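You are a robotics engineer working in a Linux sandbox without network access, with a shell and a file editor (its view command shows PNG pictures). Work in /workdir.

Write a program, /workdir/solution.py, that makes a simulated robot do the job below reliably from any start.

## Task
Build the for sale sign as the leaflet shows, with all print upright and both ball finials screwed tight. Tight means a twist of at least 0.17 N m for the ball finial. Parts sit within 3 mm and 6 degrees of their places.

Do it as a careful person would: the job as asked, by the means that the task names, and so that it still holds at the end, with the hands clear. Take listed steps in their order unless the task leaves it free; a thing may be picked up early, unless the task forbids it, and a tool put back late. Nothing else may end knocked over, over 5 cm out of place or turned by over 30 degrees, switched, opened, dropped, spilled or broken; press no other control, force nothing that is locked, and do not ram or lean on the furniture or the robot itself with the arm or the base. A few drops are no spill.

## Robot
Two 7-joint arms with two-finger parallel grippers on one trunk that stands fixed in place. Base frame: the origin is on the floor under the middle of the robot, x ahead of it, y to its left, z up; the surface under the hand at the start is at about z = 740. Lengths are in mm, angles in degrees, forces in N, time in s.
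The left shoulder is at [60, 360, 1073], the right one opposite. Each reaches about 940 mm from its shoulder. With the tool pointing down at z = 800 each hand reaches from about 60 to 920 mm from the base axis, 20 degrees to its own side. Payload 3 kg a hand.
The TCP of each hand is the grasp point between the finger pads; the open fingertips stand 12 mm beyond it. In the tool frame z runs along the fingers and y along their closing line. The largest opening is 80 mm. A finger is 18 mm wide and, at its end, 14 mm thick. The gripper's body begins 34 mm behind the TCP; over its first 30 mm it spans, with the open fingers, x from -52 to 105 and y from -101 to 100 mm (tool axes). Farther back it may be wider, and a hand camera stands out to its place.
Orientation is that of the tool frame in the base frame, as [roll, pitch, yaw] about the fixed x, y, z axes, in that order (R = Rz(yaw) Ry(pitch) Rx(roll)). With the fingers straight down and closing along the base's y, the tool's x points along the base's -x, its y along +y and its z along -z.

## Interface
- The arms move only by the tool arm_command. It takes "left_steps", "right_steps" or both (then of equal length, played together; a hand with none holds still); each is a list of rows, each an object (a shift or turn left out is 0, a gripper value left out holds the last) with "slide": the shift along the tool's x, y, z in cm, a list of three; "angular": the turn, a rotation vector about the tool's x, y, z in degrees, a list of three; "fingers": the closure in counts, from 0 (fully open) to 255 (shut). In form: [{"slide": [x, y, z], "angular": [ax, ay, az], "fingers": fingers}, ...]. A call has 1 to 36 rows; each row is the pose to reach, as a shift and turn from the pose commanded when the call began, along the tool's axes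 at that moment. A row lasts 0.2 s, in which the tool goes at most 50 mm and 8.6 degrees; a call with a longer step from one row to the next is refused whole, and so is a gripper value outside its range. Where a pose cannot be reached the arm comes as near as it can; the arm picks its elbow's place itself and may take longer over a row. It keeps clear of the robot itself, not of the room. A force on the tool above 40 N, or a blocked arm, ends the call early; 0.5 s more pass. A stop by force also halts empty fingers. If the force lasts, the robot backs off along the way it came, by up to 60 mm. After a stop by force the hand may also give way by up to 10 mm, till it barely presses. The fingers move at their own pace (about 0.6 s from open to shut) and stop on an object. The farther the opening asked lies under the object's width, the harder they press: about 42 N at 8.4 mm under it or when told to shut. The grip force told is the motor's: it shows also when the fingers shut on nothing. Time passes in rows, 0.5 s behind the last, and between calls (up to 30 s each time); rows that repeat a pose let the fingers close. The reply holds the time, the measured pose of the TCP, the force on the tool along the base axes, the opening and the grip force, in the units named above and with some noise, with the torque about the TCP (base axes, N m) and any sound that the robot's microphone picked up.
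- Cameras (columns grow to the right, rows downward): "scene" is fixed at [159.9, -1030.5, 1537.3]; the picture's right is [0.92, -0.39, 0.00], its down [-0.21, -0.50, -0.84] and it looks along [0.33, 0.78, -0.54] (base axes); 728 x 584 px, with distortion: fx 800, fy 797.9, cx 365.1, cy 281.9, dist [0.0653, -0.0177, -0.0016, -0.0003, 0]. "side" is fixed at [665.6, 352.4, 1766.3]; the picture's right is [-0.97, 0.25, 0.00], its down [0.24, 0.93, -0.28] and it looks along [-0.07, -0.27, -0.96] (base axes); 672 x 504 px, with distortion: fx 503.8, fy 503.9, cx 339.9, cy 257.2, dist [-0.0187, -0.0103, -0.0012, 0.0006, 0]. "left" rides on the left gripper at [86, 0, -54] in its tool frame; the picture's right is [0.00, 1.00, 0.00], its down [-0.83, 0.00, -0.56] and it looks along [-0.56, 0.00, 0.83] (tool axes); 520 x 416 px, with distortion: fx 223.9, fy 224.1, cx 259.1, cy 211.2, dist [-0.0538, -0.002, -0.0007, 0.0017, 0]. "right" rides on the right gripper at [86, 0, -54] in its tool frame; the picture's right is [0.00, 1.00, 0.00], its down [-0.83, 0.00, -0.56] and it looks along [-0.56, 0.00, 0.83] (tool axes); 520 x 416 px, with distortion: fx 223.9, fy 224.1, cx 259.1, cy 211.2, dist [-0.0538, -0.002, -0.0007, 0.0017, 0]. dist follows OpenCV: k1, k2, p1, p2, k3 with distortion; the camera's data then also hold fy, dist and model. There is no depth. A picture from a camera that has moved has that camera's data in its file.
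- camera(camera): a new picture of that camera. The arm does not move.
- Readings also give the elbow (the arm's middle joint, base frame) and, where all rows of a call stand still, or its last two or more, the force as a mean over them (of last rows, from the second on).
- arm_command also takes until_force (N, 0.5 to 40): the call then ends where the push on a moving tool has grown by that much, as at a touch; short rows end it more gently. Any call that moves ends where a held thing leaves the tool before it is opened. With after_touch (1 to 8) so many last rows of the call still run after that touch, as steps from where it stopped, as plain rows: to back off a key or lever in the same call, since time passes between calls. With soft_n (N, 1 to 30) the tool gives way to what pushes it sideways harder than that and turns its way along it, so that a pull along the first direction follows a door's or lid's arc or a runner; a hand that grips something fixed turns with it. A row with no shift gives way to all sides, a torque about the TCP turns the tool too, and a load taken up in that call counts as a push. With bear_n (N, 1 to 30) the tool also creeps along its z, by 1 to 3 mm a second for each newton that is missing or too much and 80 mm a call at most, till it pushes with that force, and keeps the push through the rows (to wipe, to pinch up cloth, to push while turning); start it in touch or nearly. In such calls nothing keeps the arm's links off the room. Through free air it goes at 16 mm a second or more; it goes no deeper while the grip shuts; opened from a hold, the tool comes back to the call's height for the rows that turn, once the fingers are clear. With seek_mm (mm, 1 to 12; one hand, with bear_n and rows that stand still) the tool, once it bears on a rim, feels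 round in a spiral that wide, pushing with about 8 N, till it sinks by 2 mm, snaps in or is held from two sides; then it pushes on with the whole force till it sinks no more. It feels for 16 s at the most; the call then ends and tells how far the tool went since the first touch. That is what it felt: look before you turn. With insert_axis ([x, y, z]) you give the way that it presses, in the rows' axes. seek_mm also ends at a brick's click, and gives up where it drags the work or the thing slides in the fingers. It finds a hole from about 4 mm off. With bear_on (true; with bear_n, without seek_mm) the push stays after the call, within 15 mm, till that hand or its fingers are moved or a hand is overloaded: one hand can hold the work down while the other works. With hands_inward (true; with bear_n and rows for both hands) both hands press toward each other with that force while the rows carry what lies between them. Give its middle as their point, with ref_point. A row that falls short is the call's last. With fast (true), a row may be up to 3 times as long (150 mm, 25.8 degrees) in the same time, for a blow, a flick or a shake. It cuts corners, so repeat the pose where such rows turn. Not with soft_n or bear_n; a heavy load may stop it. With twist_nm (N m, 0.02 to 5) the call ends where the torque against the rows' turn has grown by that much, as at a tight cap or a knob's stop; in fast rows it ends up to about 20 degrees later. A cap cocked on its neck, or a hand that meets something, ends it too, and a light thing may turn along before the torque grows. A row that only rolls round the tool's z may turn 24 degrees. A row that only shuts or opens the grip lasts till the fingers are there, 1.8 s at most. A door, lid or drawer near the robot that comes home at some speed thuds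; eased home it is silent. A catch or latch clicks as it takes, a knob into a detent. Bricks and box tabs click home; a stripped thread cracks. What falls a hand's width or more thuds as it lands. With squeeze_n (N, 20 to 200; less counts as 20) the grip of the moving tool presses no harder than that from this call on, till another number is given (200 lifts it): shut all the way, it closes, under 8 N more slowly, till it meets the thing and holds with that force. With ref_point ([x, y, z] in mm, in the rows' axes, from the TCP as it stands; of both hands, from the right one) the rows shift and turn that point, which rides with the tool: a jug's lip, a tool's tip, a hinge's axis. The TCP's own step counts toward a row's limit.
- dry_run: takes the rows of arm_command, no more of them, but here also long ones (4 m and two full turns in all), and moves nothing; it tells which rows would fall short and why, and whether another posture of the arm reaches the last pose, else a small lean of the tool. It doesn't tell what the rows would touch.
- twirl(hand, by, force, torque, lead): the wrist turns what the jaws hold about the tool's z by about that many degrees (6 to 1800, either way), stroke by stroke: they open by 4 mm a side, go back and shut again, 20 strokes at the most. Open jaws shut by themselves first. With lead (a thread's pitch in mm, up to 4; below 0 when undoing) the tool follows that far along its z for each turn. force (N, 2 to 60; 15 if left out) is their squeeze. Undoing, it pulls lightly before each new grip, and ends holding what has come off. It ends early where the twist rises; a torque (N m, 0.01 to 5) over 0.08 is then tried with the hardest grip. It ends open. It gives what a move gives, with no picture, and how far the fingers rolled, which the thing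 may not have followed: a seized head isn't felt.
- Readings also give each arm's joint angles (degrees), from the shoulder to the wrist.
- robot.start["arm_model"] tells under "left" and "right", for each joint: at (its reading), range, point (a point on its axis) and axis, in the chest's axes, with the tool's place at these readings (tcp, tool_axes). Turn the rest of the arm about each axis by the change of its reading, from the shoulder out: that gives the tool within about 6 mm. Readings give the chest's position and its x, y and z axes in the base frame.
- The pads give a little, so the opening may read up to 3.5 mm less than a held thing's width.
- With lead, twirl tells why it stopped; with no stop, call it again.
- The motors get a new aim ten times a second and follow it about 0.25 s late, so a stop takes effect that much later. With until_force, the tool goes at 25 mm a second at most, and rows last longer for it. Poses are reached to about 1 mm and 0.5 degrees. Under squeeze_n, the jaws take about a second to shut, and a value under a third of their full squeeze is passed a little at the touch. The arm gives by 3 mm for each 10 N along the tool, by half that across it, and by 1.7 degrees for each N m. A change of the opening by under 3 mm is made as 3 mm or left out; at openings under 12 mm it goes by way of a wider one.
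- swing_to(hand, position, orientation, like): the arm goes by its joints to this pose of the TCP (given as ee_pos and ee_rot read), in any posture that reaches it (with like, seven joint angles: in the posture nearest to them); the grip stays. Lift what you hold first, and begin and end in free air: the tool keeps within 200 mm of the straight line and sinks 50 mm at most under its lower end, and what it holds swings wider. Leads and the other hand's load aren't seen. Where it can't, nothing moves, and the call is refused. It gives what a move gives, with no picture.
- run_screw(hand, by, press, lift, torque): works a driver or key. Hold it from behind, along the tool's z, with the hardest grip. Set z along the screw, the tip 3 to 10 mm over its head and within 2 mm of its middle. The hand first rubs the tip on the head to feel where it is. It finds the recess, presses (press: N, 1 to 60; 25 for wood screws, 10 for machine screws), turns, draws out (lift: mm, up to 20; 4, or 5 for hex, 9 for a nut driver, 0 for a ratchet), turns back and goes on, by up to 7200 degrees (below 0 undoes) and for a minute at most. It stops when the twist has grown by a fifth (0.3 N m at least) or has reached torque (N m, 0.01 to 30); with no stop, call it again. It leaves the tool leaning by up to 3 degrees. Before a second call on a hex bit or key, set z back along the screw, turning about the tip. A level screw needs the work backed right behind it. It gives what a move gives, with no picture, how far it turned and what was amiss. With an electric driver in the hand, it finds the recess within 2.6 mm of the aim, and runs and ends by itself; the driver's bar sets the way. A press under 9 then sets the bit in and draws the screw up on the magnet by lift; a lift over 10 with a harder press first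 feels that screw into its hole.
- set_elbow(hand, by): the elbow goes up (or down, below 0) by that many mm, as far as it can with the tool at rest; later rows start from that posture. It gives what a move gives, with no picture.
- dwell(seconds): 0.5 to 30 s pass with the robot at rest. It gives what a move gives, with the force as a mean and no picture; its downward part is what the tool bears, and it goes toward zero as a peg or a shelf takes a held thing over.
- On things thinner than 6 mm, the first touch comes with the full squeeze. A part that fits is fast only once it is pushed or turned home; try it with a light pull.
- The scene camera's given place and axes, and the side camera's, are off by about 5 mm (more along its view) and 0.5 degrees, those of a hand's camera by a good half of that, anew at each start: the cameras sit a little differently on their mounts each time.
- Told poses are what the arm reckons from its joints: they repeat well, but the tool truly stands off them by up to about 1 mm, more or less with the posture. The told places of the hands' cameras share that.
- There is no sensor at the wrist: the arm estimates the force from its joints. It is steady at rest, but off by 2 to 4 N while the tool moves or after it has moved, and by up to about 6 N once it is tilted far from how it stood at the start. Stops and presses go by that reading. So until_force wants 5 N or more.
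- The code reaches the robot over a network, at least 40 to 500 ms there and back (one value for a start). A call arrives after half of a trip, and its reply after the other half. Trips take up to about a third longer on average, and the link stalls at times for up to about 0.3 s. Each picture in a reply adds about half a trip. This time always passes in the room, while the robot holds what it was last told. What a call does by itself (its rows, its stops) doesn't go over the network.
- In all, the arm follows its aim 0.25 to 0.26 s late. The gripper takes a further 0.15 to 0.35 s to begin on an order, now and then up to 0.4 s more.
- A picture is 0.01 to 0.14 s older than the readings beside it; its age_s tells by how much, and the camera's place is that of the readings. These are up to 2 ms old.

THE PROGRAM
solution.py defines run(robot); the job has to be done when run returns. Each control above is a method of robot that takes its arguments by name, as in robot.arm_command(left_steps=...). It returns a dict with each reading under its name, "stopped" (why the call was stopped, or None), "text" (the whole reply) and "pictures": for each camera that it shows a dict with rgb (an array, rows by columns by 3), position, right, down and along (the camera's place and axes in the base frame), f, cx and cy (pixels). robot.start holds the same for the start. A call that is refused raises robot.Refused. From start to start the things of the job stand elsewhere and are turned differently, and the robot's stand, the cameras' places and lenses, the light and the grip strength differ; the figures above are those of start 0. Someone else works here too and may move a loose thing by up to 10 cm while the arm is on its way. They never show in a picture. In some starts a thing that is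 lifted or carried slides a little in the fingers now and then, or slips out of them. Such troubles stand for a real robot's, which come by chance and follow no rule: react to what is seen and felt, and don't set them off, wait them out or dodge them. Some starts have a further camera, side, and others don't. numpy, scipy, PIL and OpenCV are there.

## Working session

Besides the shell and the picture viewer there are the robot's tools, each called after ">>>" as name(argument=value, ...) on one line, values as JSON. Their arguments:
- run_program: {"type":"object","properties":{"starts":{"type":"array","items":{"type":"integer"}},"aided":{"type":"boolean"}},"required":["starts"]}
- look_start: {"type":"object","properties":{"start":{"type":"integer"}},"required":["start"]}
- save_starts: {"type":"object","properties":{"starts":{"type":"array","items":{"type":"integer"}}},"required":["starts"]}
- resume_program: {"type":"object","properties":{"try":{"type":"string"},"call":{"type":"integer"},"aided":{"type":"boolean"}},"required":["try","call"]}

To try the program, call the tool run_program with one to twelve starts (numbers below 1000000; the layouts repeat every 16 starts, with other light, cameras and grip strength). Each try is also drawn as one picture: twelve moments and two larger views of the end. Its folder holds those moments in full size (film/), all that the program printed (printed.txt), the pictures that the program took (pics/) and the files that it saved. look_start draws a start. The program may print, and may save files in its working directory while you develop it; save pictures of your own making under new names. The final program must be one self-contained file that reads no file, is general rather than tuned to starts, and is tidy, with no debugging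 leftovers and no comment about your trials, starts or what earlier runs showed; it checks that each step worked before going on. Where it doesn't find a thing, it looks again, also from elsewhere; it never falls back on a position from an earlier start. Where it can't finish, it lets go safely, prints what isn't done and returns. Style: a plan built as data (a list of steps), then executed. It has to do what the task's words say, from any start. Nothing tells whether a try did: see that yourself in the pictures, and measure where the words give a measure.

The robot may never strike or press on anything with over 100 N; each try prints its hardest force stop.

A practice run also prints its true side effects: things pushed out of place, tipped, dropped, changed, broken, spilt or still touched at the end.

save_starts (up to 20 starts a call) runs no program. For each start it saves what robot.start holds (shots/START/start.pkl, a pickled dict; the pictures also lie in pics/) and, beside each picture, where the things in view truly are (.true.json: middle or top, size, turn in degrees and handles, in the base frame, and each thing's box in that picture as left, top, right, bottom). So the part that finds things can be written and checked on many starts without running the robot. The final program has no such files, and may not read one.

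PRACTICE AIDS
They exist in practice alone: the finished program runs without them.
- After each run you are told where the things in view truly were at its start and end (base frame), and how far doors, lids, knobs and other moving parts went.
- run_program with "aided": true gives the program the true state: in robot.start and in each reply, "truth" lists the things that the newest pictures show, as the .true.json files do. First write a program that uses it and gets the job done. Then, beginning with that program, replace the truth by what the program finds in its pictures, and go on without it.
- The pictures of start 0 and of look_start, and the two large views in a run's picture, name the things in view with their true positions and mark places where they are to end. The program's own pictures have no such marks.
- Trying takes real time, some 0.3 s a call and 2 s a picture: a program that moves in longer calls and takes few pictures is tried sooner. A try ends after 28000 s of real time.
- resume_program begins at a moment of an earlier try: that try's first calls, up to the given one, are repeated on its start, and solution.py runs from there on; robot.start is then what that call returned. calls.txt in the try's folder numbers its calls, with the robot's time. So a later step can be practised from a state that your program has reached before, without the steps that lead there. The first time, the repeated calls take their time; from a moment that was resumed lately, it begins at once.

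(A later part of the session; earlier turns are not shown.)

>>> run_program(starts=[32,34,35,41], aided=true)

```text
start 32: the program crashed; ended at 115 s after 52 calls; force stops 0; side effects: sg holder is still touched; picture: runs/013_start32/film.png
truly, at the start (base frame, mm): sign base middle [638.0, -2.0, 827.0], turned -90.0 degrees; phone strip middle [718.0, 334.0, 762.0], turned -91.0 degrees; for sale panel middle [778.0, 333.0, 792.0], turned -91.0 degrees; open house plate middle [658.0, 335.0, 765.0], turned -91.0 degrees; green feature tile middle [597.0, 276.0, 769.0], turned -91.0 degrees; teal feature tile middle [599.0, 396.0, 769.0], turned -91.0 degrees; orange feature tile middle [598.0, 336.0, 769.0], turned -91.0 degrees; grooved post middle [776.0, -229.0, 816.0], turned -94.0 degrees; grooved post middle [768.0, -348.0, 816.0], turned -94.0 degrees; top rail middle [509.0, 93.0, 747.0], turned -81.0 degrees; card holder middle [777.0, -77.0, 757.0], turned 16.0 degrees; business card pack middle [642.0, -411.0, 765.0], turned -8.0 degrees; desk pen middle [772.0, -288.0, 806.0], turned -94.0 degrees; ball finial middle [499.0, -233.0, 752.0], turned 46.0 degrees; ball finial middle [765.0, -173.0, 752.0], turned 178.0 degrees; slotted panel holder middle [688.0, 335.0, 750.0], turned -91.0 degrees
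truly, at the end (base frame, mm): sign base middle [638.0, -2.0, 827.0], turned -90.0 degrees; phone strip middle [718.0, 334.0, 762.0], turned -91.0 degrees; for sale panel middle [778.0, 333.0, 792.0], turned -91.0 degrees; open house plate middle [658.0, 335.0, 765.0], turned -91.0 degrees; green feature tile middle [597.0, 276.0, 769.0], turned -91.0 degrees; teal feature tile middle [599.0, 396.0, 769.0], turned -91.0 degrees; orange feature tile middle [598.0, 336.0, 769.0], turned -91.0 degrees; grooved post middle [776.0, -229.0, 816.0], turned -94.0 degrees; grooved post middle [768.0, -348.0, 816.0], turned -94.0 degrees; top rail middle [509.0, 93.0, 747.0], turned -81.0 degrees; card holder middle [777.0, -78.0, 757.0], turned 16.0 degrees; business card pack middle [642.0, -411.0, 765.0], turned -8.0 degrees; desk pen middle [772.0, -288.0, 806.0], turned -94.0 degrees; ball finial middle [499.0, -233.0, 752.0], turned 46.0 degrees; ball finial middle [765.0, -173.0, 752.0], turned 178.0 degrees; post holder middle [772.0, -288.0, 754.0], turned -94.0 degrees
  return _methods._mean(a, axis=axis, dtype=dtype,
  ret = um.true_divide(
Traceback (most recent call last):
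  File "solution.py", line 1651, in run
    builder.build()
    ~~~~~~~~~~~~~^^
  File "solution.py", line 1638, in build
    self.make_room(self.scene.base.pose)
    ~~~~~~~~~~~~~~^^^^^^^^^^^^^^^^^^^^^^
  File "solution.py", line 1547, in make_room
    self.carry(part, leg, None)
    ~~~~~~~~~~^^^^^^^^^^^^^^^^^
  File "solution.py", line 1506, in carry
    self.take(part, leg)
    ~~~~~~~~~^^^^^^^^^^^
  File "solution.py", line 1425, in take
    log('   held',self.in_hand(arm,self.look(arm)))  #DEV
                  ~~~~~~~~~~~~^^^^^^^^^^^^^^^^^^^^
  File "solution.py", line 1438, in in_hand
    match = self.scene.match(self.held, [view], play=(4, 0, 4, 0, 4, 0), pivot=arm.at).slide().snap()
  File "solution.py", line 1011, in snap
    for outline in self.outlines():
                   ~~~~~~~~~~~~~^^
  File "solution.py", line 983, in outlines
    return [outline for outline in outlines if outline.weight.sum() > 3]
                                   ^^^^^^^^
  File "solution.py", line 982, in <genexpr>
    outlines = (Outline(view, self.kind, self.pose, self.others) for view in self.views)
                ~~~~~~~^^^^^^^^^^^^^^^^^^^^^^^^^^^^^^^^^^^^^^^^^
  File "solution.py", line 917, in __init__
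    axes = np.linalg.svd(unit(rays), full_matrices=False)[2]
           ~~~~~~~~~~~~~^^^^^^^^^^^^^^^^^^^^^^^^^^^^^^^^^
numpy.linalg.LinAlgError: SVD did not converge

start 34: the program ran to its end; ended at 263 s after 141 calls; force stops 0; side effects: none; picture: runs/013_start34/film.png
truly, at the start (base frame, mm): sign base middle [622.0, -79.0, 827.0], turned -91.0 degrees; phone strip middle [708.0, 208.0, 762.0], turned -97.0 degrees; for sale panel middle [767.0, 201.0, 792.0], turned -97.0 degrees; open house plate middle [648.0, 216.0, 765.0], turned -97.0 degrees; green feature tile middle [581.0, 164.0, 769.0], turned -97.0 degrees; teal feature tile middle [596.0, 283.0, 769.0], turned -97.0 degrees; orange feature tile middle [589.0, 223.0, 769.0], turned -97.0 degrees; grooved post middle [737.0, -290.0, 816.0], turned -82.0 degrees; grooved post middle [754.0, -409.0, 816.0], turned -82.0 degrees; top rail middle [450.0, -85.0, 747.0], turned -94.0 degrees; card holder middle [453.0, -296.0, 757.0], turned 108.0 degrees; business card pack middle [752.0, 6.0, 765.0], turned -132.0 degrees; desk pen middle [746.0, -350.0, 806.0], turned -82.0 degrees; ball finial middle [351.0, -347.0, 752.0], turned -130.0 degrees; ball finial middle [567.0, -443.0, 752.0], turned -134.0 degrees; post holder middle [746.0, -350.0, 754.0], turned -82.0 degrees
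truly, at the end (base frame, mm): sign base middle [622.0, -79.0, 827.0], turned -91.0 degrees; phone strip middle [398.0, 330.0, 756.0], turned -180.0 degrees; for sale panel middle [767.0, 201.0, 792.0], turned -97.0 degrees; open house plate middle [648.0, 216.0, 765.0], turned -97.0 degrees; green feature tile middle [581.0, 164.0, 769.0], turned -97.0 degrees; teal feature tile middle [596.0, 283.0, 769.0], turned -97.0 degrees; orange feature tile middle [589.0, 223.0, 769.0], turned -97.0 degrees; grooved post middle [663.0, 9.0, 822.0], turned -91.0 degrees; grooved post middle [660.0, -167.0, 822.0], turned -91.0 degrees; top rail middle [450.0, -85.0, 747.0], turned -94.0 degrees; card holder middle [453.0, -296.0, 757.0], turned 108.0 degrees; business card pack middle [429.0, 150.0, 765.0], turned -180.0 degrees; desk pen middle [746.0, -350.0, 806.0], turned -82.0 degrees; ball finial middle [351.0, -347.0, 752.0], turned -130.0 degrees; ball finial middle [567.0, -443.0, 752.0], turned -134.0 degrees; fan blade middle [530.0, -638.0, 766.0], turned 90.0 degrees
Stopped: the strip could not be fitted. Not done: strip, panel, rail, finial, finial, finial, finial, plate, orange tile, teal tile, green tile, holder, pack, pen

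start 35: the program crashed; ended at 392 s after 210 calls; force stops 0; side effects: none; picture: runs/013_start35/film.png
truly, at the start (base frame, mm): sign base middle [513.0, -31.0, 827.0], turned 118.0 degrees; phone strip middle [717.0, 278.0, 762.0], turned -104.0 degrees; for sale panel middle [775.0, 263.0, 792.0], turned -104.0 degrees; open house plate middle [659.0, 293.0, 765.0], turned -104.0 degrees; green feature tile middle [586.0, 250.0, 769.0], turned -104.0 degrees; teal feature tile middle [616.0, 366.0, 769.0], turned -104.0 degrees; orange feature tile middle [601.0, 308.0, 769.0], turned -104.0 degrees; grooved post middle [834.0, -263.0, 816.0], turned -113.0 degrees; grooved post middle [788.0, -374.0, 816.0], turned -113.0 degrees; top rail middle [775.0, -52.0, 747.0], turned 89.0 degrees; card holder middle [541.0, -323.0, 757.0], turned 68.0 degrees; business card pack middle [696.0, -12.0, 765.0], turned 108.0 degrees; desk pen middle [811.0, -319.0, 806.0], turned -113.0 degrees; ball finial middle [608.0, -375.0, 752.0], turned 114.0 degrees; ball finial middle [706.0, -258.0, 752.0], turned -55.0 degrees; slotted panel holder middle [688.0, 285.0, 750.0], turned -104.0 degrees
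truly, at the end (base frame, mm): sign base middle [513.0, -31.0, 827.0], turned 118.0 degrees; phone strip middle [478.0, -49.0, 780.0], turned -62.0 degrees; for sale panel middle [478.0, -48.0, 842.0], turned -62.0 degrees; open house plate middle [659.0, 293.0, 765.0], turned -104.0 degrees; green feature tile middle [586.0, 250.0, 769.0], turned -104.0 degrees; teal feature tile middle [616.0, 366.0, 769.0], turned -104.0 degrees; orange feature tile middle [601.0, 308.0, 769.0], turned -104.0 degrees; grooved post middle [518.0, -127.0, 822.0], turned -62.0 degrees; grooved post middle [437.0, 29.0, 822.0], turned -62.0 degrees; top rail middle [478.0, -49.0, 896.0], turned -62.0 degrees; card holder middle [541.0, -323.0, 757.0], turned 68.0 degrees; business card pack middle [696.0, -12.0, 765.0], turned 108.0 degrees; desk pen middle [811.0, -319.0, 806.0], turned -113.0 degrees; ball finial middle [437.0, 29.0, 930.0], turned 41.0 degrees; ball finial middle [706.0, -258.0, 752.0], turned -55.0 degrees; slotted panel holder middle [688.0, 285.0, 750.0], turned -104.0 degrees
  return _methods._mean(a, axis=axis, dtype=dtype,
  ret = um.true_divide(
Traceback (most recent call last):
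  File "solution.py", line 1651, in run
    builder.build()
    ~~~~~~~~~~~~~^^
  File "solution.py", line 1639, in build
    (self.fit if isinstance(step, Fit) else self.screw)(step)
    ~~~~~~~~~~~~~~~~~~~~~~~~~~~~~~~~~~~~~~~~~~~~~~~~~~~^^^^^^
  File "solution.py", line 1606, in fit
    self.carry(part, leg, step)
    ~~~~~~~~~~^^^^^^^^^^^^^^^^^
  File "solution.py", line 1511, in carry
    return self.confirm(arm, part)
           ~~~~~~~~~~~~^^^^^^^^^^^
  File "solution.py", line 1500, in confirm
    match = self.scene.match(part, [view], play=(0, 0, 8, 0, 0, 0)).slide().snap()
  File "solution.py", line 1011, in snap
    for outline in self.outlines():
                   ~~~~~~~~~~~~~^^
  File "solution.py", line 983, in outlines
    return [outline for outline in outlines if outline.weight.sum() > 3]
                                   ^^^^^^^^
  File "solution.py", line 982, in <genexpr>
    outlines = (Outline(view, self.kind, self.pose, self.others) for view in self.views)
                ~~~~~~~^^^^^^^^^^^^^^^^^^^^^^^^^^^^^^^^^^^^^^^^^
  File "solution.py", line 917, in __init__
    axes = np.linalg.svd(unit(rays), full_matrices=False)[2]
           ~~~~~~~~~~~~~^^^^^^^^^^^^^^^^^^^^^^^^^^^^^^^^^
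numpy.linalg.LinAlgError: SVD did not converge

start 41: the program ran to its end; ended at 397 s after 219 calls; force stops 1, the hardest at 40 N; side effects: none; picture: runs/013_start41/film.png
truly, at the start (base frame, mm): sign base middle [616.0, -87.0, 827.0], turned -91.0 degrees; phone strip middle [613.0, 190.0, 762.0], turned -93.0 degrees; for sale panel middle [673.0, 187.0, 792.0], turned -93.0 degrees; open house plate middle [553.0, 194.0, 765.0], turned -93.0 degrees; green feature tile middle [490.0, 138.0, 769.0], turned -93.0 degrees; teal feature tile middle [497.0, 258.0, 769.0], turned -93.0 degrees; orange feature tile middle [494.0, 198.0, 769.0], turned -93.0 degrees; grooved post middle [804.0, -367.0, 816.0], turned -97.0 degrees; grooved post middle [789.0, -486.0, 816.0], turned -97.0 degrees; top rail middle [405.0, -172.0, 747.0], turned 79.0 degrees; card holder middle [673.0, -443.0, 757.0], turned -143.0 degrees; business card pack middle [726.0, -150.0, 765.0], turned 90.0 degrees; desk pen middle [796.0, -426.0, 806.0], turned -97.0 degrees; ball finial middle [503.0, -435.0, 752.0], turned 7.0 degrees; ball finial middle [788.0, -296.0, 752.0], turned 176.0 degrees; slotted panel holder middle [583.0, 192.0, 750.0], turned -93.0 degrees
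truly, at the end (base frame, mm): sign base middle [616.0, -87.0, 827.0], turned -91.0 degrees; phone strip middle [613.0, 190.0, 762.0], turned -93.0 degrees; for sale panel middle [669.0, 188.0, 792.0], turned -93.0 degrees; open house plate middle [553.0, 194.0, 765.0], turned -93.0 degrees; green feature tile middle [490.0, 138.0, 769.0], turned -93.0 degrees; teal feature tile middle [497.0, 258.0, 769.0], turned -93.0 degrees; orange feature tile middle [494.0, 198.0, 769.0], turned -93.0 degrees; grooved post middle [655.0, -175.0, 822.0], turned 89.0 degrees; grooved post middle [658.0, 0.0, 822.0], turned 89.0 degrees; top rail middle [405.0, -172.0, 747.0], turned 79.0 degrees; card holder middle [673.0, -443.0, 757.0], turned -143.0 degrees; business card pack middle [726.0, -150.0, 765.0], turned 90.0 degrees; desk pen middle [796.0, -426.0, 806.0], turned -97.0 degrees; ball finial middle [503.0, -435.0, 752.0], turned 7.0 degrees; ball finial middle [788.0, -296.0, 752.0], turned 176.0 degrees; fan blade middle [530.0, -638.0, 766.0], turned 90.0 degrees
Stopped: the strip is not in the fingers. Not done: strip, panel, rail, finial, finial, finial, finial, plate, orange tile, teal tile, green tile, holder, pack, pen
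```

```bash
cd /workdir && cat runs/013_start35/log.txt | cut -c1-230
```

```text
  #1 1s arm_c l n3 [563.5, 232.4, 1105.3] F [-0.1, -0.4, 0.0] o 80.0  
  #2 3s swing l n0 [379.9, 520.2, 1100.3] F [0.1, -0.9, 1.1] o 80.0  
  #3 5s arm_c r n4 [513.9, -216.1, 1101.0] F [-1.5, 2.4, -1.5] o 80.0  
  #4 6s swing r n0 [439.7, -420.6, 1110.6] F [-0.6, 1.5, -0.2] o 80.0  
  #5 camera right
  #6 9s swing r n0 [660.4, -429.8, 1110.0] F [0.7, 0.6, -0.3] o 80.0  
  #7 camera right
  #8 11s swing r n0 [660.6, -170.7, 1109.5] F [-0.3, 1.7, -0.8] o 80.0  
  #9 camera right
  #10 14s swing r n0 [439.6, -99.7, 1109.7] F [-1.5, 1.5, 0.6] o 80.0  
  #11 camera right
  #12 20s swing r n0 [719.7, -110.0, 1100.2] F [-0.3, 0.7, -1.5] o 80.0  
  #13 camera right
  #14 22s swing r n0 [769.6, -379.9, 1099.9] F [-1.2, -0.7, -0.1] o 80.0  
  #15 camera right
  #16 27s swing r n0 [379.7, -519.6, 1100.0] F [-0.8, 0.6, -0.5] o 80.0  
  #17 28s swing l n0 [440.0, 419.7, 1109.7] F [-0.3, 0.8, 0.5] o 80.0  
  #18 camera left
  #19 31s swing l n0 [660.4, 430.2, 1109.4] F [-0.8, 0.3, 0.8] o 80.0  
  #20 camera left
  #21 34s swing l n0 [660.4, 170.8, 1110.1] F [-1.4, 0.0, 0.7] o 80.0  
  #22 camera left
  #23 37s swing l n0 [439.8, 99.7, 1109.7] F [0.6, 1.0, -0.1] o 80.0  
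  #24 camera left
  #25 42s swing l n0 [720.0, 109.9, 1100.3] F [-1.0, 0.4, 1.3] o 80.0  
  #26 camera left
  #27 45s swing l n0 [770.1, 379.3, 1099.6] F [-0.3, 0.2, -0.3] o 80.0  
  #28 camera left
  #29 66s swing l n0 [558.8, 49.9, 1048.0] F [-0.6, -0.1, 0.2] o 80.0  
  #30 camera left
  #31 69s swing l n0 [528.9, -40.2, 1021.4] F [-0.3, -0.1, 0.8] o 80.0  
  #32 camera left
  #33 74s swing l n0 [592.3, -76.3, 1048.6] F [-1.2, 0.5, 0.2] o 80.0  
  #34 camera left
  #35 76s arm_c l n3 [592.4, -76.0, 1100.6] F [-0.9, 0.4, 0.3] o 80.0  
  #36 80s swing l n0 [380.3, 520.2, 1100.1] F [0.0, -1.4, 0.9] o 80.0  
  #37 85s swing r n0 [592.3, 16.5, 1047.7] F [-2.0, 1.1, -1.8] o 80.0  
  #38 camera right
  #39 90s swing r n0 [529.4, -21.1, 1021.5] F [-0.5, 1.1, -0.4] o 80.0  
  #40 camera right
  #41 94s swing r n0 [558.6, -110.4, 1047.6] F [-0.4, 1.0, 1.7] o 80.0  
  #42 camera right
SITE [0. 0.] 0.0 []
LEG post right 1 w 24.0 final True [  0.  -0. 132.] tilt [-8, -8]
  #43 115s arm_c r n3 [558.7, -110.1, 1100.3] F [-0.1, 0.3, -1.5] o 80.0  
  #44 118s swing r n0 [770.7, -374.4, 1107.5] F [1.0, 1.5, -1.0] o 80.0  
  #45 camera right
  #46 120s arm_c r n5 [786.8, -373.7, 952.9] F [-2.1, -1.0, 0.5] o 80.0 {'f': 80} 
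  #47 camera right
   refine post [ 0.6 -0.1 -0. ] 0.3 s 0.58 0.96
  #48 121s arm_c r n1 [787.0, -373.5, 952.4] F [-2.2, -0.2, 0.4] o 48.0 {'f': 48} 
  #49 122s arm_c r n2 [787.4, -374.3, 907.1] F [0.3, 0.9, 0.6] o 48.0  
  #50 124s arm_c r n6 [787.3, -374.0, 882.2] F [-1.1, -0.7, -0.3] o 48.0 {'until_force': 8} 
  #51 126s arm_c r n1 [787.4, -374.2, 881.9] F [-0.7, -0.8, 0.6] o 23.9 {'f': 0} 
  #52 camera right
   held (array([-0. ,  0. ,  0.2]), array([ 0. , -1.5,  0. ]), np.float64(0.5), np.float64(0.85))
  #53 128s arm_c r n5 [787.5, -374.1, 905.8] F [-0.9, 0.8, 0.0] o 23.9  
  #54 130s arm_c r n6 [770.6, -373.6, 1107.2] F [-0.7, 0.5, -1.2] o 23.9  
  #55 133s swing r n0 [435.9, 29.1, 1107.9] F [-0.1, 0.7, -1.1] o 23.9  
  #56 camera right
   base [-0.  -0.1] 0.09 s 0.72 0.99 inhand (array([ 3.,  0., -4.]), array([-0. , -0.7, -0. ]), np.float64(0.36), np.float64(0.52))
  #57 134s arm_c r n1 [436.3, 28.8, 1070.4] F [0.8, 0.0, -1.4] o 23.9  
  #58 camera right
   base [-0.1 -0.2] -0.01 s 0.71 0.9 inhand (array([-0.6, -0. , -5. ]), array([-0. ,  0.9, -0. ]), np.float64(0.47), np.float64(0.47))
  #59 136s arm_c r n3 [436.4, 28.8, 1050.2] F [-1.4, 0.9, -1.0] o 23.9  
  #60 144s arm_c r n34 [436.3, 28.6, 887.7] F [-1.9, -0.6, 0.4] o 23.9 {'until_force': 6} stopped in row 34 (right hand): TOUCH
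   left -0.2 of 158 slide 0.0 [0.1 0. ]
  #61 145s arm_c r n1 [436.2, 28.6, 887.7] F [-1.9, -0.5, 0.7] o 38.0 {'f': 38} 
  #62 146s arm_c r n4 [435.9, 28.4, 918.0] F [0.1, 0.7, 0.4] o 38.0  
  #63 147s arm_c r n2 [436.0, 28.7, 957.7] F [-0.9, 1.9, 0.5] o 38.0  
  #64 camera right
   confirm post -0.8 s 0.53 0.74
LEG post right 1 w 24.0 final True [  0.   0. 132.] tilt [8, 8]
  #65 150s arm_c r n5 [434.9, 28.6, 1099.9] F [-0.5, -0.2, -0.4] o 38.0  
  #66 152s swing r n0 [820.4, -265.7, 1107.8] F [-1.7, 1.3, 0.1] o 38.0  
  #67 camera right
  #68 154s arm_c r n5 [833.2, -263.4, 952.5] F [-0.3, 0.4, 0.9] o 80.0 {'f': 80} 
  #69 camera right
   refine post [0.6 0.2 0. ] 0.4 s 0.53 0.83
  #70 156s arm_c r n1 [833.2, -263.5, 951.8] F [-0.8, 0.2, -0.2] o 48.0 {'f': 48} 
  #71 157s arm_c r n2 [833.1, -263.2, 907.1] F [-0.9, 1.4, -0.1] o 48.0  
  #72 159s arm_c r n6 [833.4, -263.1, 882.4] F [-0.4, 1.4, 0.1] o 48.0 {'until_force': 8} 
  #73 161s arm_c r n1 [833.5, -263.1, 882.2] F [-0.4, 1.5, 0.1] o 23.9 {'f': 0} 
  #74 camera right
   held (array([-0.7,  0. ,  0.7]), array([-0. , -1.6, -0. ]), np.float64(0.4), np.float64(0.94))
  #75 163s arm_c r n5 [833.3, -263.4, 906.0] F [0.9, 0.5, -1.6] o 23.9  
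  #76 165s arm_c r n6 [820.0, -265.1, 1107.6] F [0.5, 1.0, -0.9] o 23.9  
  #77 168s swing r n0 [518.0, -127.4, 1107.9] F [-1.2, -0.2, -0.1] o 23.9  
  #78 camera right
   base [-0.3  0.1] 0.06 s 0.65 0.97 inhand (array([ 0.4, -0. ,  1.8]), array([-0., -1.,  0.]), np.float64(0.39), np.float64(0.78))
  #79 169s arm_c r n1 [517.8, -127.3, 1071.7] F [-0.4, -0.5, -1.0] o 23.9  
  #80 camera right
   base [ 0.  -0.1] -0.04 s 0.65 0.96 inhand (array([-2.3, -0. , -2.7]), array([-0.,  1., -0.]), np.float64(0.46), np.float64(0.91))
  #81 171s arm_c r n3 [517.8, -127.5, 1050.5] F [-0.3, 0.1, 0.7] o 23.9  
  #82 178s arm_c r n34 [517.6, -127.4, 888.2] F [-2.1, -0.7, 5.3] o 23.9 {'until_force': 6} 
   left 0.0 of 158 slide 0.0 [ 0.1 -0.1]
  #83 180s arm_c r n1 [517.7, -127.4, 888.1] F [-0.8, 0.4, -1.2] o 38.0 {'f': 38} 
  #84 182s arm_c r n4 [517.3, -128.0, 915.5] F [0.2, 0.9, -0.2] o 38.0  
  #85 183s arm_c r n2 [517.5, -127.4, 955.5] F [0.2, 0.1, 0.6] o 38.0  
  #86 camera right
   confirm post 0.3 s 0.68 0.91
LEG strip left 43 w 4.0 final False [-79.   0.  34.] tilt [45, 45]
  #87 188s arm_c r n5 [517.2, -127.4, 1100.1] F [-0.8, -0.7, -1.1] o 38.0  
  #88 193s swing r n0 [379.6, -520.0, 1099.9] F [-0.2, -0.6, 0.8] o 38.0  
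  #89 196s swing l n0 [736.7, 354.7, 1099.3] F [0.1, 2.0, -0.6] o 80.0  
  #90 camera left
  #91 199s arm_c l n7 [736.5, 354.9, 849.3] F [1.2, 0.7, -0.2] o 80.0 {'f': 80} 
  #92 camera left
   refine strip [1.4 1.1 0. ] 0.1 s 0.97 1.0
  #93 201s arm_c l n1 [736.4, 355.2, 849.9] F [1.4, 1.1, 0.1] o 27.6 {'f': 28} 
  #94 202s arm_c l n2 [737.9, 356.3, 805.6] F [-0.1, 0.7, 0.1] o 27.6  
  #95 204s arm_c l n6 [737.9, 356.4, 780.3] F [0.2, 0.2, -0.4] o 27.6 {'until_force': 8} 
  #96 205s arm_c l n1 [737.9, 356.5, 780.4] F [0.3, 0.2, -0.3] o 3.2 {'f': 0} 
  #97 camera left
   held (array([ 5.5, -0. , -6. ]), array([-0. , -0.7,  0. ]), np.float64(0.79), np.float64(0.62))
  #98 207s arm_c l n4 [737.5, 356.4, 800.1] F [0.2, 0.3, -0.9] o 3.2  
  #99 210s arm_c l n9 [737.4, 356.3, 1099.9] F [-0.4, 2.0, -0.8] o 3.1  
  #100 212s swing l n0 [479.1, 270.2, 1099.9] F [0.4, 0.4, 0.7] o 3.1  
  #101 camera left
  #102 215s arm_c l n9 [479.2, 270.6, 789.0] F [-1.9, 0.7, 1.4] o 3.1  
  #103 217s arm_c l n7 [479.7, 270.4, 774.3] F [-2.1, 0.6, 1.3] o 3.1 {'until_force': 5} stopped in row 7 (left hand): TOUCH
  #104 218s arm_c l n1 [479.7, 270.4, 774.3] F [-2.3, 0.5, 0.8] o 18.1 {'f': 18} 
  #105 220s arm_c l n4 [479.5, 270.6, 804.9] F [0.2, 0.1, 1.2] o 18.1  
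LEG strip right 8 w 4.0 final True [-60.  -0.  31.] tilt [22, 22]
  #106 224s arm_c l n8 [479.7, 269.8, 1100.6] F [-2.0, -0.1, 0.6] o 18.1  
  #107 226s swing l n0 [380.1, 520.5, 1100.2] F [-0.1, 0.0, 0.3] o 18.1  
  #108 229s swing r n0 [340.1, 270.1, 1099.8] F [-0.7, 0.1, -1.0] o 38.0  
  #109 camera right
   strays ['strip']
  #110 232s swing r n0 [343.3, 172.3, 1091.8] F [-0.4, 0.3, -0.9] o 38.0  
  #111 camera right
  #112 237s swing r n0 [393.0, 257.8, 1065.7] F [-1.6, -0.4, 1.4] o 38.0  
  #113 camera right
  #114 240s swing r n0 [497.4, 213.6, 1091.5] F [-2.1, 1.7, -2.1] o 38.0  
  #115 camera right
   relocated strip [400. 270. 756.] [397.8 270.  756. ]
TROUBLE a second look was needed
LEG strip right 8 w 4.0 final True [-60.   0.  31.] tilt [22, 22]
  #116 247s swing r n0 [337.4, 270.2, 1100.0] F [-1.6, -1.2, -2.2] o 38.0  
  #117 camera right
  #118 250s arm_c r n7 [337.7, 270.6, 841.5] F [-1.9, -0.2, -0.1] o 79.6 {'f': 80} 
  #119 camera right
   refine strip [ 0.8 -0.5  0. ] 0.2 s 0.95 1.0
  #120 252s arm_c r n1 [337.5, 270.3, 841.2] F [-1.7, -0.3, -0.5] o 27.9 {'f': 28} 
  #121 253s arm_c r n2 [338.9, 269.6, 795.8] F [1.2, -1.0, 0.2] o 27.9  
  #122 255s arm_c r n6 [339.2, 269.8, 771.2] F [-2.0, -0.7, -0.9] o 27.9 {'until_force': 8} 
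  #123 256s arm_c r n1 [339.2, 269.8, 771.2] F [-2.0, -0.7, -0.6] o 3.4 {'f': 0} 
  #124 camera right
   held (array([ 1.1, -0. , -0.7]), array([ 0. , -0.7,  0. ]), np.float64(0.51), np.float64(0.93))
  #125 257s arm_c r n2 [338.7, 269.5, 777.2] F [-1.9, 0.8, -0.5] o 3.4  
  #126 260s arm_c r n9 [338.5, 269.3, 1100.4] F [-0.7, -0.4, -0.8] o 3.4  
  #127 264s swing r n0 [504.6, -102.2, 1100.3] F [-0.9, 0.5, -1.5] o 3.4  
  #128 camera right
   base [0.3 0.5] -0.12 s 0.68 1.0 inhand (array([-4.3, -0. ,  3.9]), array([-0. , -0.2,  0. ]), np.float64(0.79), np.float64(0.57))
  #129 266s arm_c r n4 [503.9, -102.2, 957.2] F [-0.4, 0.5, -0.8] o 3.4  
  #130 267s arm_c r n1 [504.5, -101.9, 945.6] F [-1.5, 1.6, -1.4] o 3.4  
  #131 camera right
   base [ 0.1 -0. ] -0.03 s 0.71 1.0 inhand (array([-5. ,  0. ,  4.3]), array([ 0. , -0.1,  0. ]), np.float64(0.75), np.float64(0.55))
  #132 268s arm_c r n3 [504.2, -101.9, 924.6] F [-1.5, 1.1, -2.3] o 3.4  
  #133 270s arm_c r n1 [505.3, -101.4, 924.2] F [-2.1, 1.1, -2.1] o 3.4  
  #134 274s arm_c r n20 [505.1, -100.9, 825.3] F [-0.8, 1.5, 0.3] o 3.4 {'until_force': 6} 
   left 30.1 of 125 slide 29.8 [0.5 0.6]
  #135 276s arm_c r n1 [505.0, -101.0, 825.4] F [-1.3, 2.5, 0.2] o 18.4 {'f': 18} 
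  #136 277s arm_c r n4 [504.8, -101.3, 855.0] F [0.6, 2.9, -2.3] o 18.4  
  #137 278s arm_c r n2 [504.8, -101.5, 895.1] F [-0.7, 3.2, -2.2] o 18.4  
  #138 camera right
   confirm strip 8.5 s 0.96 1.0
LEG panel left 0 w 4.0 final True [-0.  0. 82.] tilt [0, 0]
  #139 282s arm_c r n6 [504.3, -101.1, 1100.4] F [-1.7, 2.3, -1.3] o 18.4  
  #140 283s swing r n0 [379.2, -520.4, 1100.4] F [-1.3, 0.8, -0.6] o 18.4  
  #141 287s swing l n0 [775.7, 263.5, 1100.0] F [-0.1, 0.2, 0.4] o 18.1  
  #142 camera left
  #143 289s arm_c l n6 [775.2, 264.0, 898.4] F [-1.7, 0.5, 1.5] o 80.0 {'f': 80} 
  #144 camera left
   refine panel [ 0.6 -1.6  0. ] 0.0 s 0.53 1.0
  #145 291s arm_c l n1 [775.2, 264.0, 897.9] F [-0.1, 0.2, 0.3] o 28.1 {'f': 28} 
  #146 292s arm_c l n2 [775.8, 262.2, 853.2] F [0.1, 0.1, 1.7] o 28.1  
  #147 294s arm_c l n6 [775.3, 261.9, 828.6] F [-0.5, 0.6, 0.6] o 28.1 {'until_force': 8} 
  #148 295s arm_c l n1 [775.4, 262.0, 827.9] F [-0.5, 0.6, 0.3] o 4.0 {'f': 0} 
  #149 camera left
   held (array([-2.4,  0. ,  6.8]), array([ 0. , -2.8,  0. ]), np.float64(0.72), np.float64(0.99))
  #150 297s arm_c l n4 [775.5, 262.0, 848.0] F [-0.2, 0.3, 0.0] o 4.0  
  #151 299s arm_c l n7 [775.7, 262.3, 1099.9] F [-0.5, -0.1, -1.0] o 4.0  
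  #152 302s swing l n0 [476.9, -49.1, 1099.8] F [-1.2, 0.7, 0.1] o 4.0  
  #153 camera left
   base [0.4 0.3] -0.06 s 0.7 1.0 inhand (array([-1.3,  0. ,  4.2]), array([0. , 0.8, 0. ]), np.float64(0.52), np.float64(0.57))
  #154 304s arm_c l n3 [477.7, -48.9, 1008.1] F [-0.5, 0.2, 0.5] o 4.0  
  #155 304s arm_c l n1 [477.2, -47.6, 995.4] F [0.3, 0.2, 0.7] o 4.0  
  #156 camera left
   base [ 0.3 -0.1] 0.08 s 0.63 0.96 inhand (array([-1.1, -0. ,  3.2]), array([0. , 0.1, 0. ]), np.float64(0.78), np.float64(0.86))
  #157 306s arm_c l n3 [477.5, -48.3, 974.8] F [-0.1, 0.3, -0.4] o 4.0  
  #158 312s arm_c l n21 [478.5, -48.8, 877.8] F [-0.5, 0.5, 0.8] o 4.0 {'until_force': 6} stopped in row 21 (left hand): TOUCH
   left -0.1 of 93 slide 0.0 [ 0.6 -0.3]
  #159 313s arm_c l n1 [478.4, -48.8, 877.7] F [-0.5, 0.4, 0.6] o 18.0 {'f': 18} 
  #160 315s arm_c l n4 [478.1, -48.4, 908.1] F [0.0, -0.1, -0.1] o 18.0  
  #161 316s arm_c l n2 [478.3, -48.3, 948.0] F [-0.5, 1.1, 0.2] o 18.0  
  #162 camera left
   confirm panel -15.2 s 0.82 0.7
LEG rail left 8 w 26.0 final True [96.  0. 19.] tilt [-8, -8]
  #163 318s arm_c l n5 [479.2, -48.5, 1100.2] F [0.0, 0.5, 0.0] o 18.0  
  #164 321s swing l n0 [751.0, 55.3, 1099.9] F [-0.6, -0.2, 1.1] o 18.0  
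  #165 camera left
  #166 323s arm_c l n7 [775.6, 44.2, 829.9] F [0.3, 0.9, -0.4] o 80.0 {'f': 80} 
  #167 camera left
   refine rail [1.3 0.  0. ] 0.1 s 0.87 0.89
  #168 325s arm_c l n1 [775.7, 44.4, 828.8] F [-0.6, 1.1, -0.4] o 50.0 {'f': 50} 
  #169 326s arm_c l n2 [777.1, 43.8, 784.5] F [-1.3, 1.3, 0.5] o 50.0  
  #170 328s arm_c l n6 [776.8, 44.6, 758.9] F [0.1, 1.1, 0.9] o 50.0 {'until_force': 8} 
  #171 330s arm_c l n1 [777.0, 44.5, 759.2] F [0.2, 0.9, 0.9] o 25.7 {'f': 0} 
  #172 camera left
   held (array([-1.7, -0. ,  0.1]), array([0. , 0.1, 0. ]), np.float64(0.42), np.float64(0.81))
  #173 331s arm_c l n2 [776.9, 43.8, 764.9] F [-0.5, 0.1, -0.7] o 25.7  
  #174 334s arm_c l n9 [750.9, 56.0, 1099.3] F [1.2, 0.7, -1.1] o 25.7  
  #175 337s swing l n0 [522.7, -133.5, 1099.3] F [-0.9, 0.7, 0.8] o 25.7  
  #176 camera left
   base [ 1.6 -0.5] -0.15 s 0.57 1.0 inhand (array([-2.2, -0. ,  1.2]), array([-0., -7., -0.]), np.float64(0.8), np.float64(0.89))
  #177 339s arm_c l n4 [523.6, -134.8, 958.1] F [-1.4, 0.5, -0.1] o 25.7  
  #178 camera left
   base [-0.3  0.1] 0.08 s 0.58 0.98 inhand (array([-0.5, -0. ,  0.5]), array([ 0. , -4.6,  0. ]), np.float64(0.62), np.float64(0.87))
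  #179 341s arm_c l n3 [523.9, -134.5, 937.7] F [-0.5, 0.4, 0.0] o 25.7  
  #180 343s arm_c l n7 [523.2, -133.6, 908.5] F [-2.3, 0.8, 0.4] o 25.7 {'until_force': 6} stopped in row 7 (left hand): TOUCH
   left 0.3 of 25 slide 0.0 [-0.4  0.8]
  #181 344s arm_c l n1 [523.7, -134.0, 908.6] F [-0.9, 0.3, 0.9] o 39.7 {'f': 40} 
  #182 346s arm_c l n4 [523.9, -133.7, 938.2] F [-0.6, 0.2, -0.1] o 39.7  
  #183 347s arm_c l n2 [523.7, -134.0, 978.0] F [0.9, 0.4, -0.1] o 39.7  
  #184 camera left
   confirm rail 1.0 s 0.84 0.9
LEG finial right 7 w 24.0 final True [ 3.5 -0.  12. ] tilt [30, -60]
  #185 350s arm_c l n5 [523.0, -134.0, 1099.9] F [0.3, 0.1, 0.6] o 39.7  
  #186 354s swing l n0 [380.0, 520.4, 1099.8] F [0.1, 0.0, 0.6] o 39.7  
  #187 357s swing r n0 [610.8, -381.7, 1100.0] F [-1.2, 2.1, 0.1] o 18.4  
  #188 camera right
  #189 360s arm_c r n7 [610.2, -381.5, 826.5] F [-0.6, 2.6, 0.0] o 79.9 {'f': 80} 
  #190 camera right
   refine finial [1.2 0.7 0. ] 2.2 s 0.62 0.95
  #191 361s arm_c r n1 [610.5, -381.8, 825.5] F [-1.7, 1.9, 0.8] o 47.9 {'f': 48} 
  #192 362s arm_c r n2 [611.4, -380.9, 781.0] F [-1.4, 3.1, -1.3] o 47.9  
  #193 364s arm_c r n6 [611.1, -381.5, 755.9] F [-1.0, 1.0, -0.6] o 47.9 {'until_force': 8} 
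  #194 366s arm_c r n1 [611.1, -381.4, 755.9] F [-1.0, 0.8, -0.7] o 23.5 {'f': 0} 
  #195 camera right
   held (array([-1.6,  0. ,  0.8]), array([ 0. ,  2.8, -0. ]), np.float64(0.79), np.float64(0.81))
  #196 367s arm_c r n2 [610.7, -380.9, 761.6] F [-2.4, 1.8, -1.7] o 23.5  
  #197 370s arm_c r n9 [610.9, -381.5, 1100.2] F [-1.0, 1.9, -3.3] o 23.5  
  #198 374s swing r n0 [428.8, 18.4, 1100.1] F [-1.5, 0.9, -2.6] o 23.4  
  #199 camera right
   base [0. 0.] 0.0 s 0.0 0.0 inhand (array([-3.7, -0. ,  0.4]), array([0. , 0.5, 0. ]), np.float64(0.26), np.float64(0.64))
  #200 375s arm_c r n3 [440.9, 31.6, 990.9] F [-1.1, 3.2, -0.7] o 23.4  
  #201 376s arm_c r n1 [441.5, 32.0, 951.4] F [-1.7, 1.4, -1.5] o 23.4  
  #202 camera right
   base [0. 0.] 0.0 s 0.0 0.0 inhand (array([-3.9,  0. ,  1.1]), array([-0. ,  1.8,  0. ]), np.float64(0.29), np.float64(0.73))
  #203 378s arm_c r n3 [441.7, 31.7, 929.7] F [-2.1, 0.9, -2.1] o 23.4  
  #204 379s arm_c r n3 [441.6, 31.9, 926.9] F [-2.9, -0.2, -2.0] o 23.4 {'until_force': 6} stopped in row 3 (right hand): TOUCH
   left 4.4 of 3.5 slide 0.0 [0.1 0. ]
  #205 386s arm_c r n2 [439.7, 31.0, 923.5] F [-1.2, 0.4, -0.8] o 23.4 {'bear_n': 8, 'seek_mm': 3} the right tool went since the first touch: [-2.0, -0.8, -3.7] | stopped in row 2 (right hand): it sank and bears again, or is held 
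  #206 387s arm_c r n1 [439.7, 31.0, 923.5] F [-1.2, 0.5, -0.9] o 23.4 {'until_force': 6} stopped in row 1 (right hand): TOUCH
   left 1.0 of 3.5 slide 0.0 [-1.8 -0.9]
  #207 389s arm_c r n1 [439.7, 31.0, 923.5] F [-1.4, 0.5, -1.1] o 38.4 {'f': 38} 
  #208 390s arm_c r n4 [439.7, 31.3, 952.8] F [-2.4, 0.5, -2.5] o 38.4  
  #209 391s arm_c r n2 [440.3, 31.8, 993.4] F [-2.1, 1.2, -1.8] o 38.4  
  #210 camera right
```

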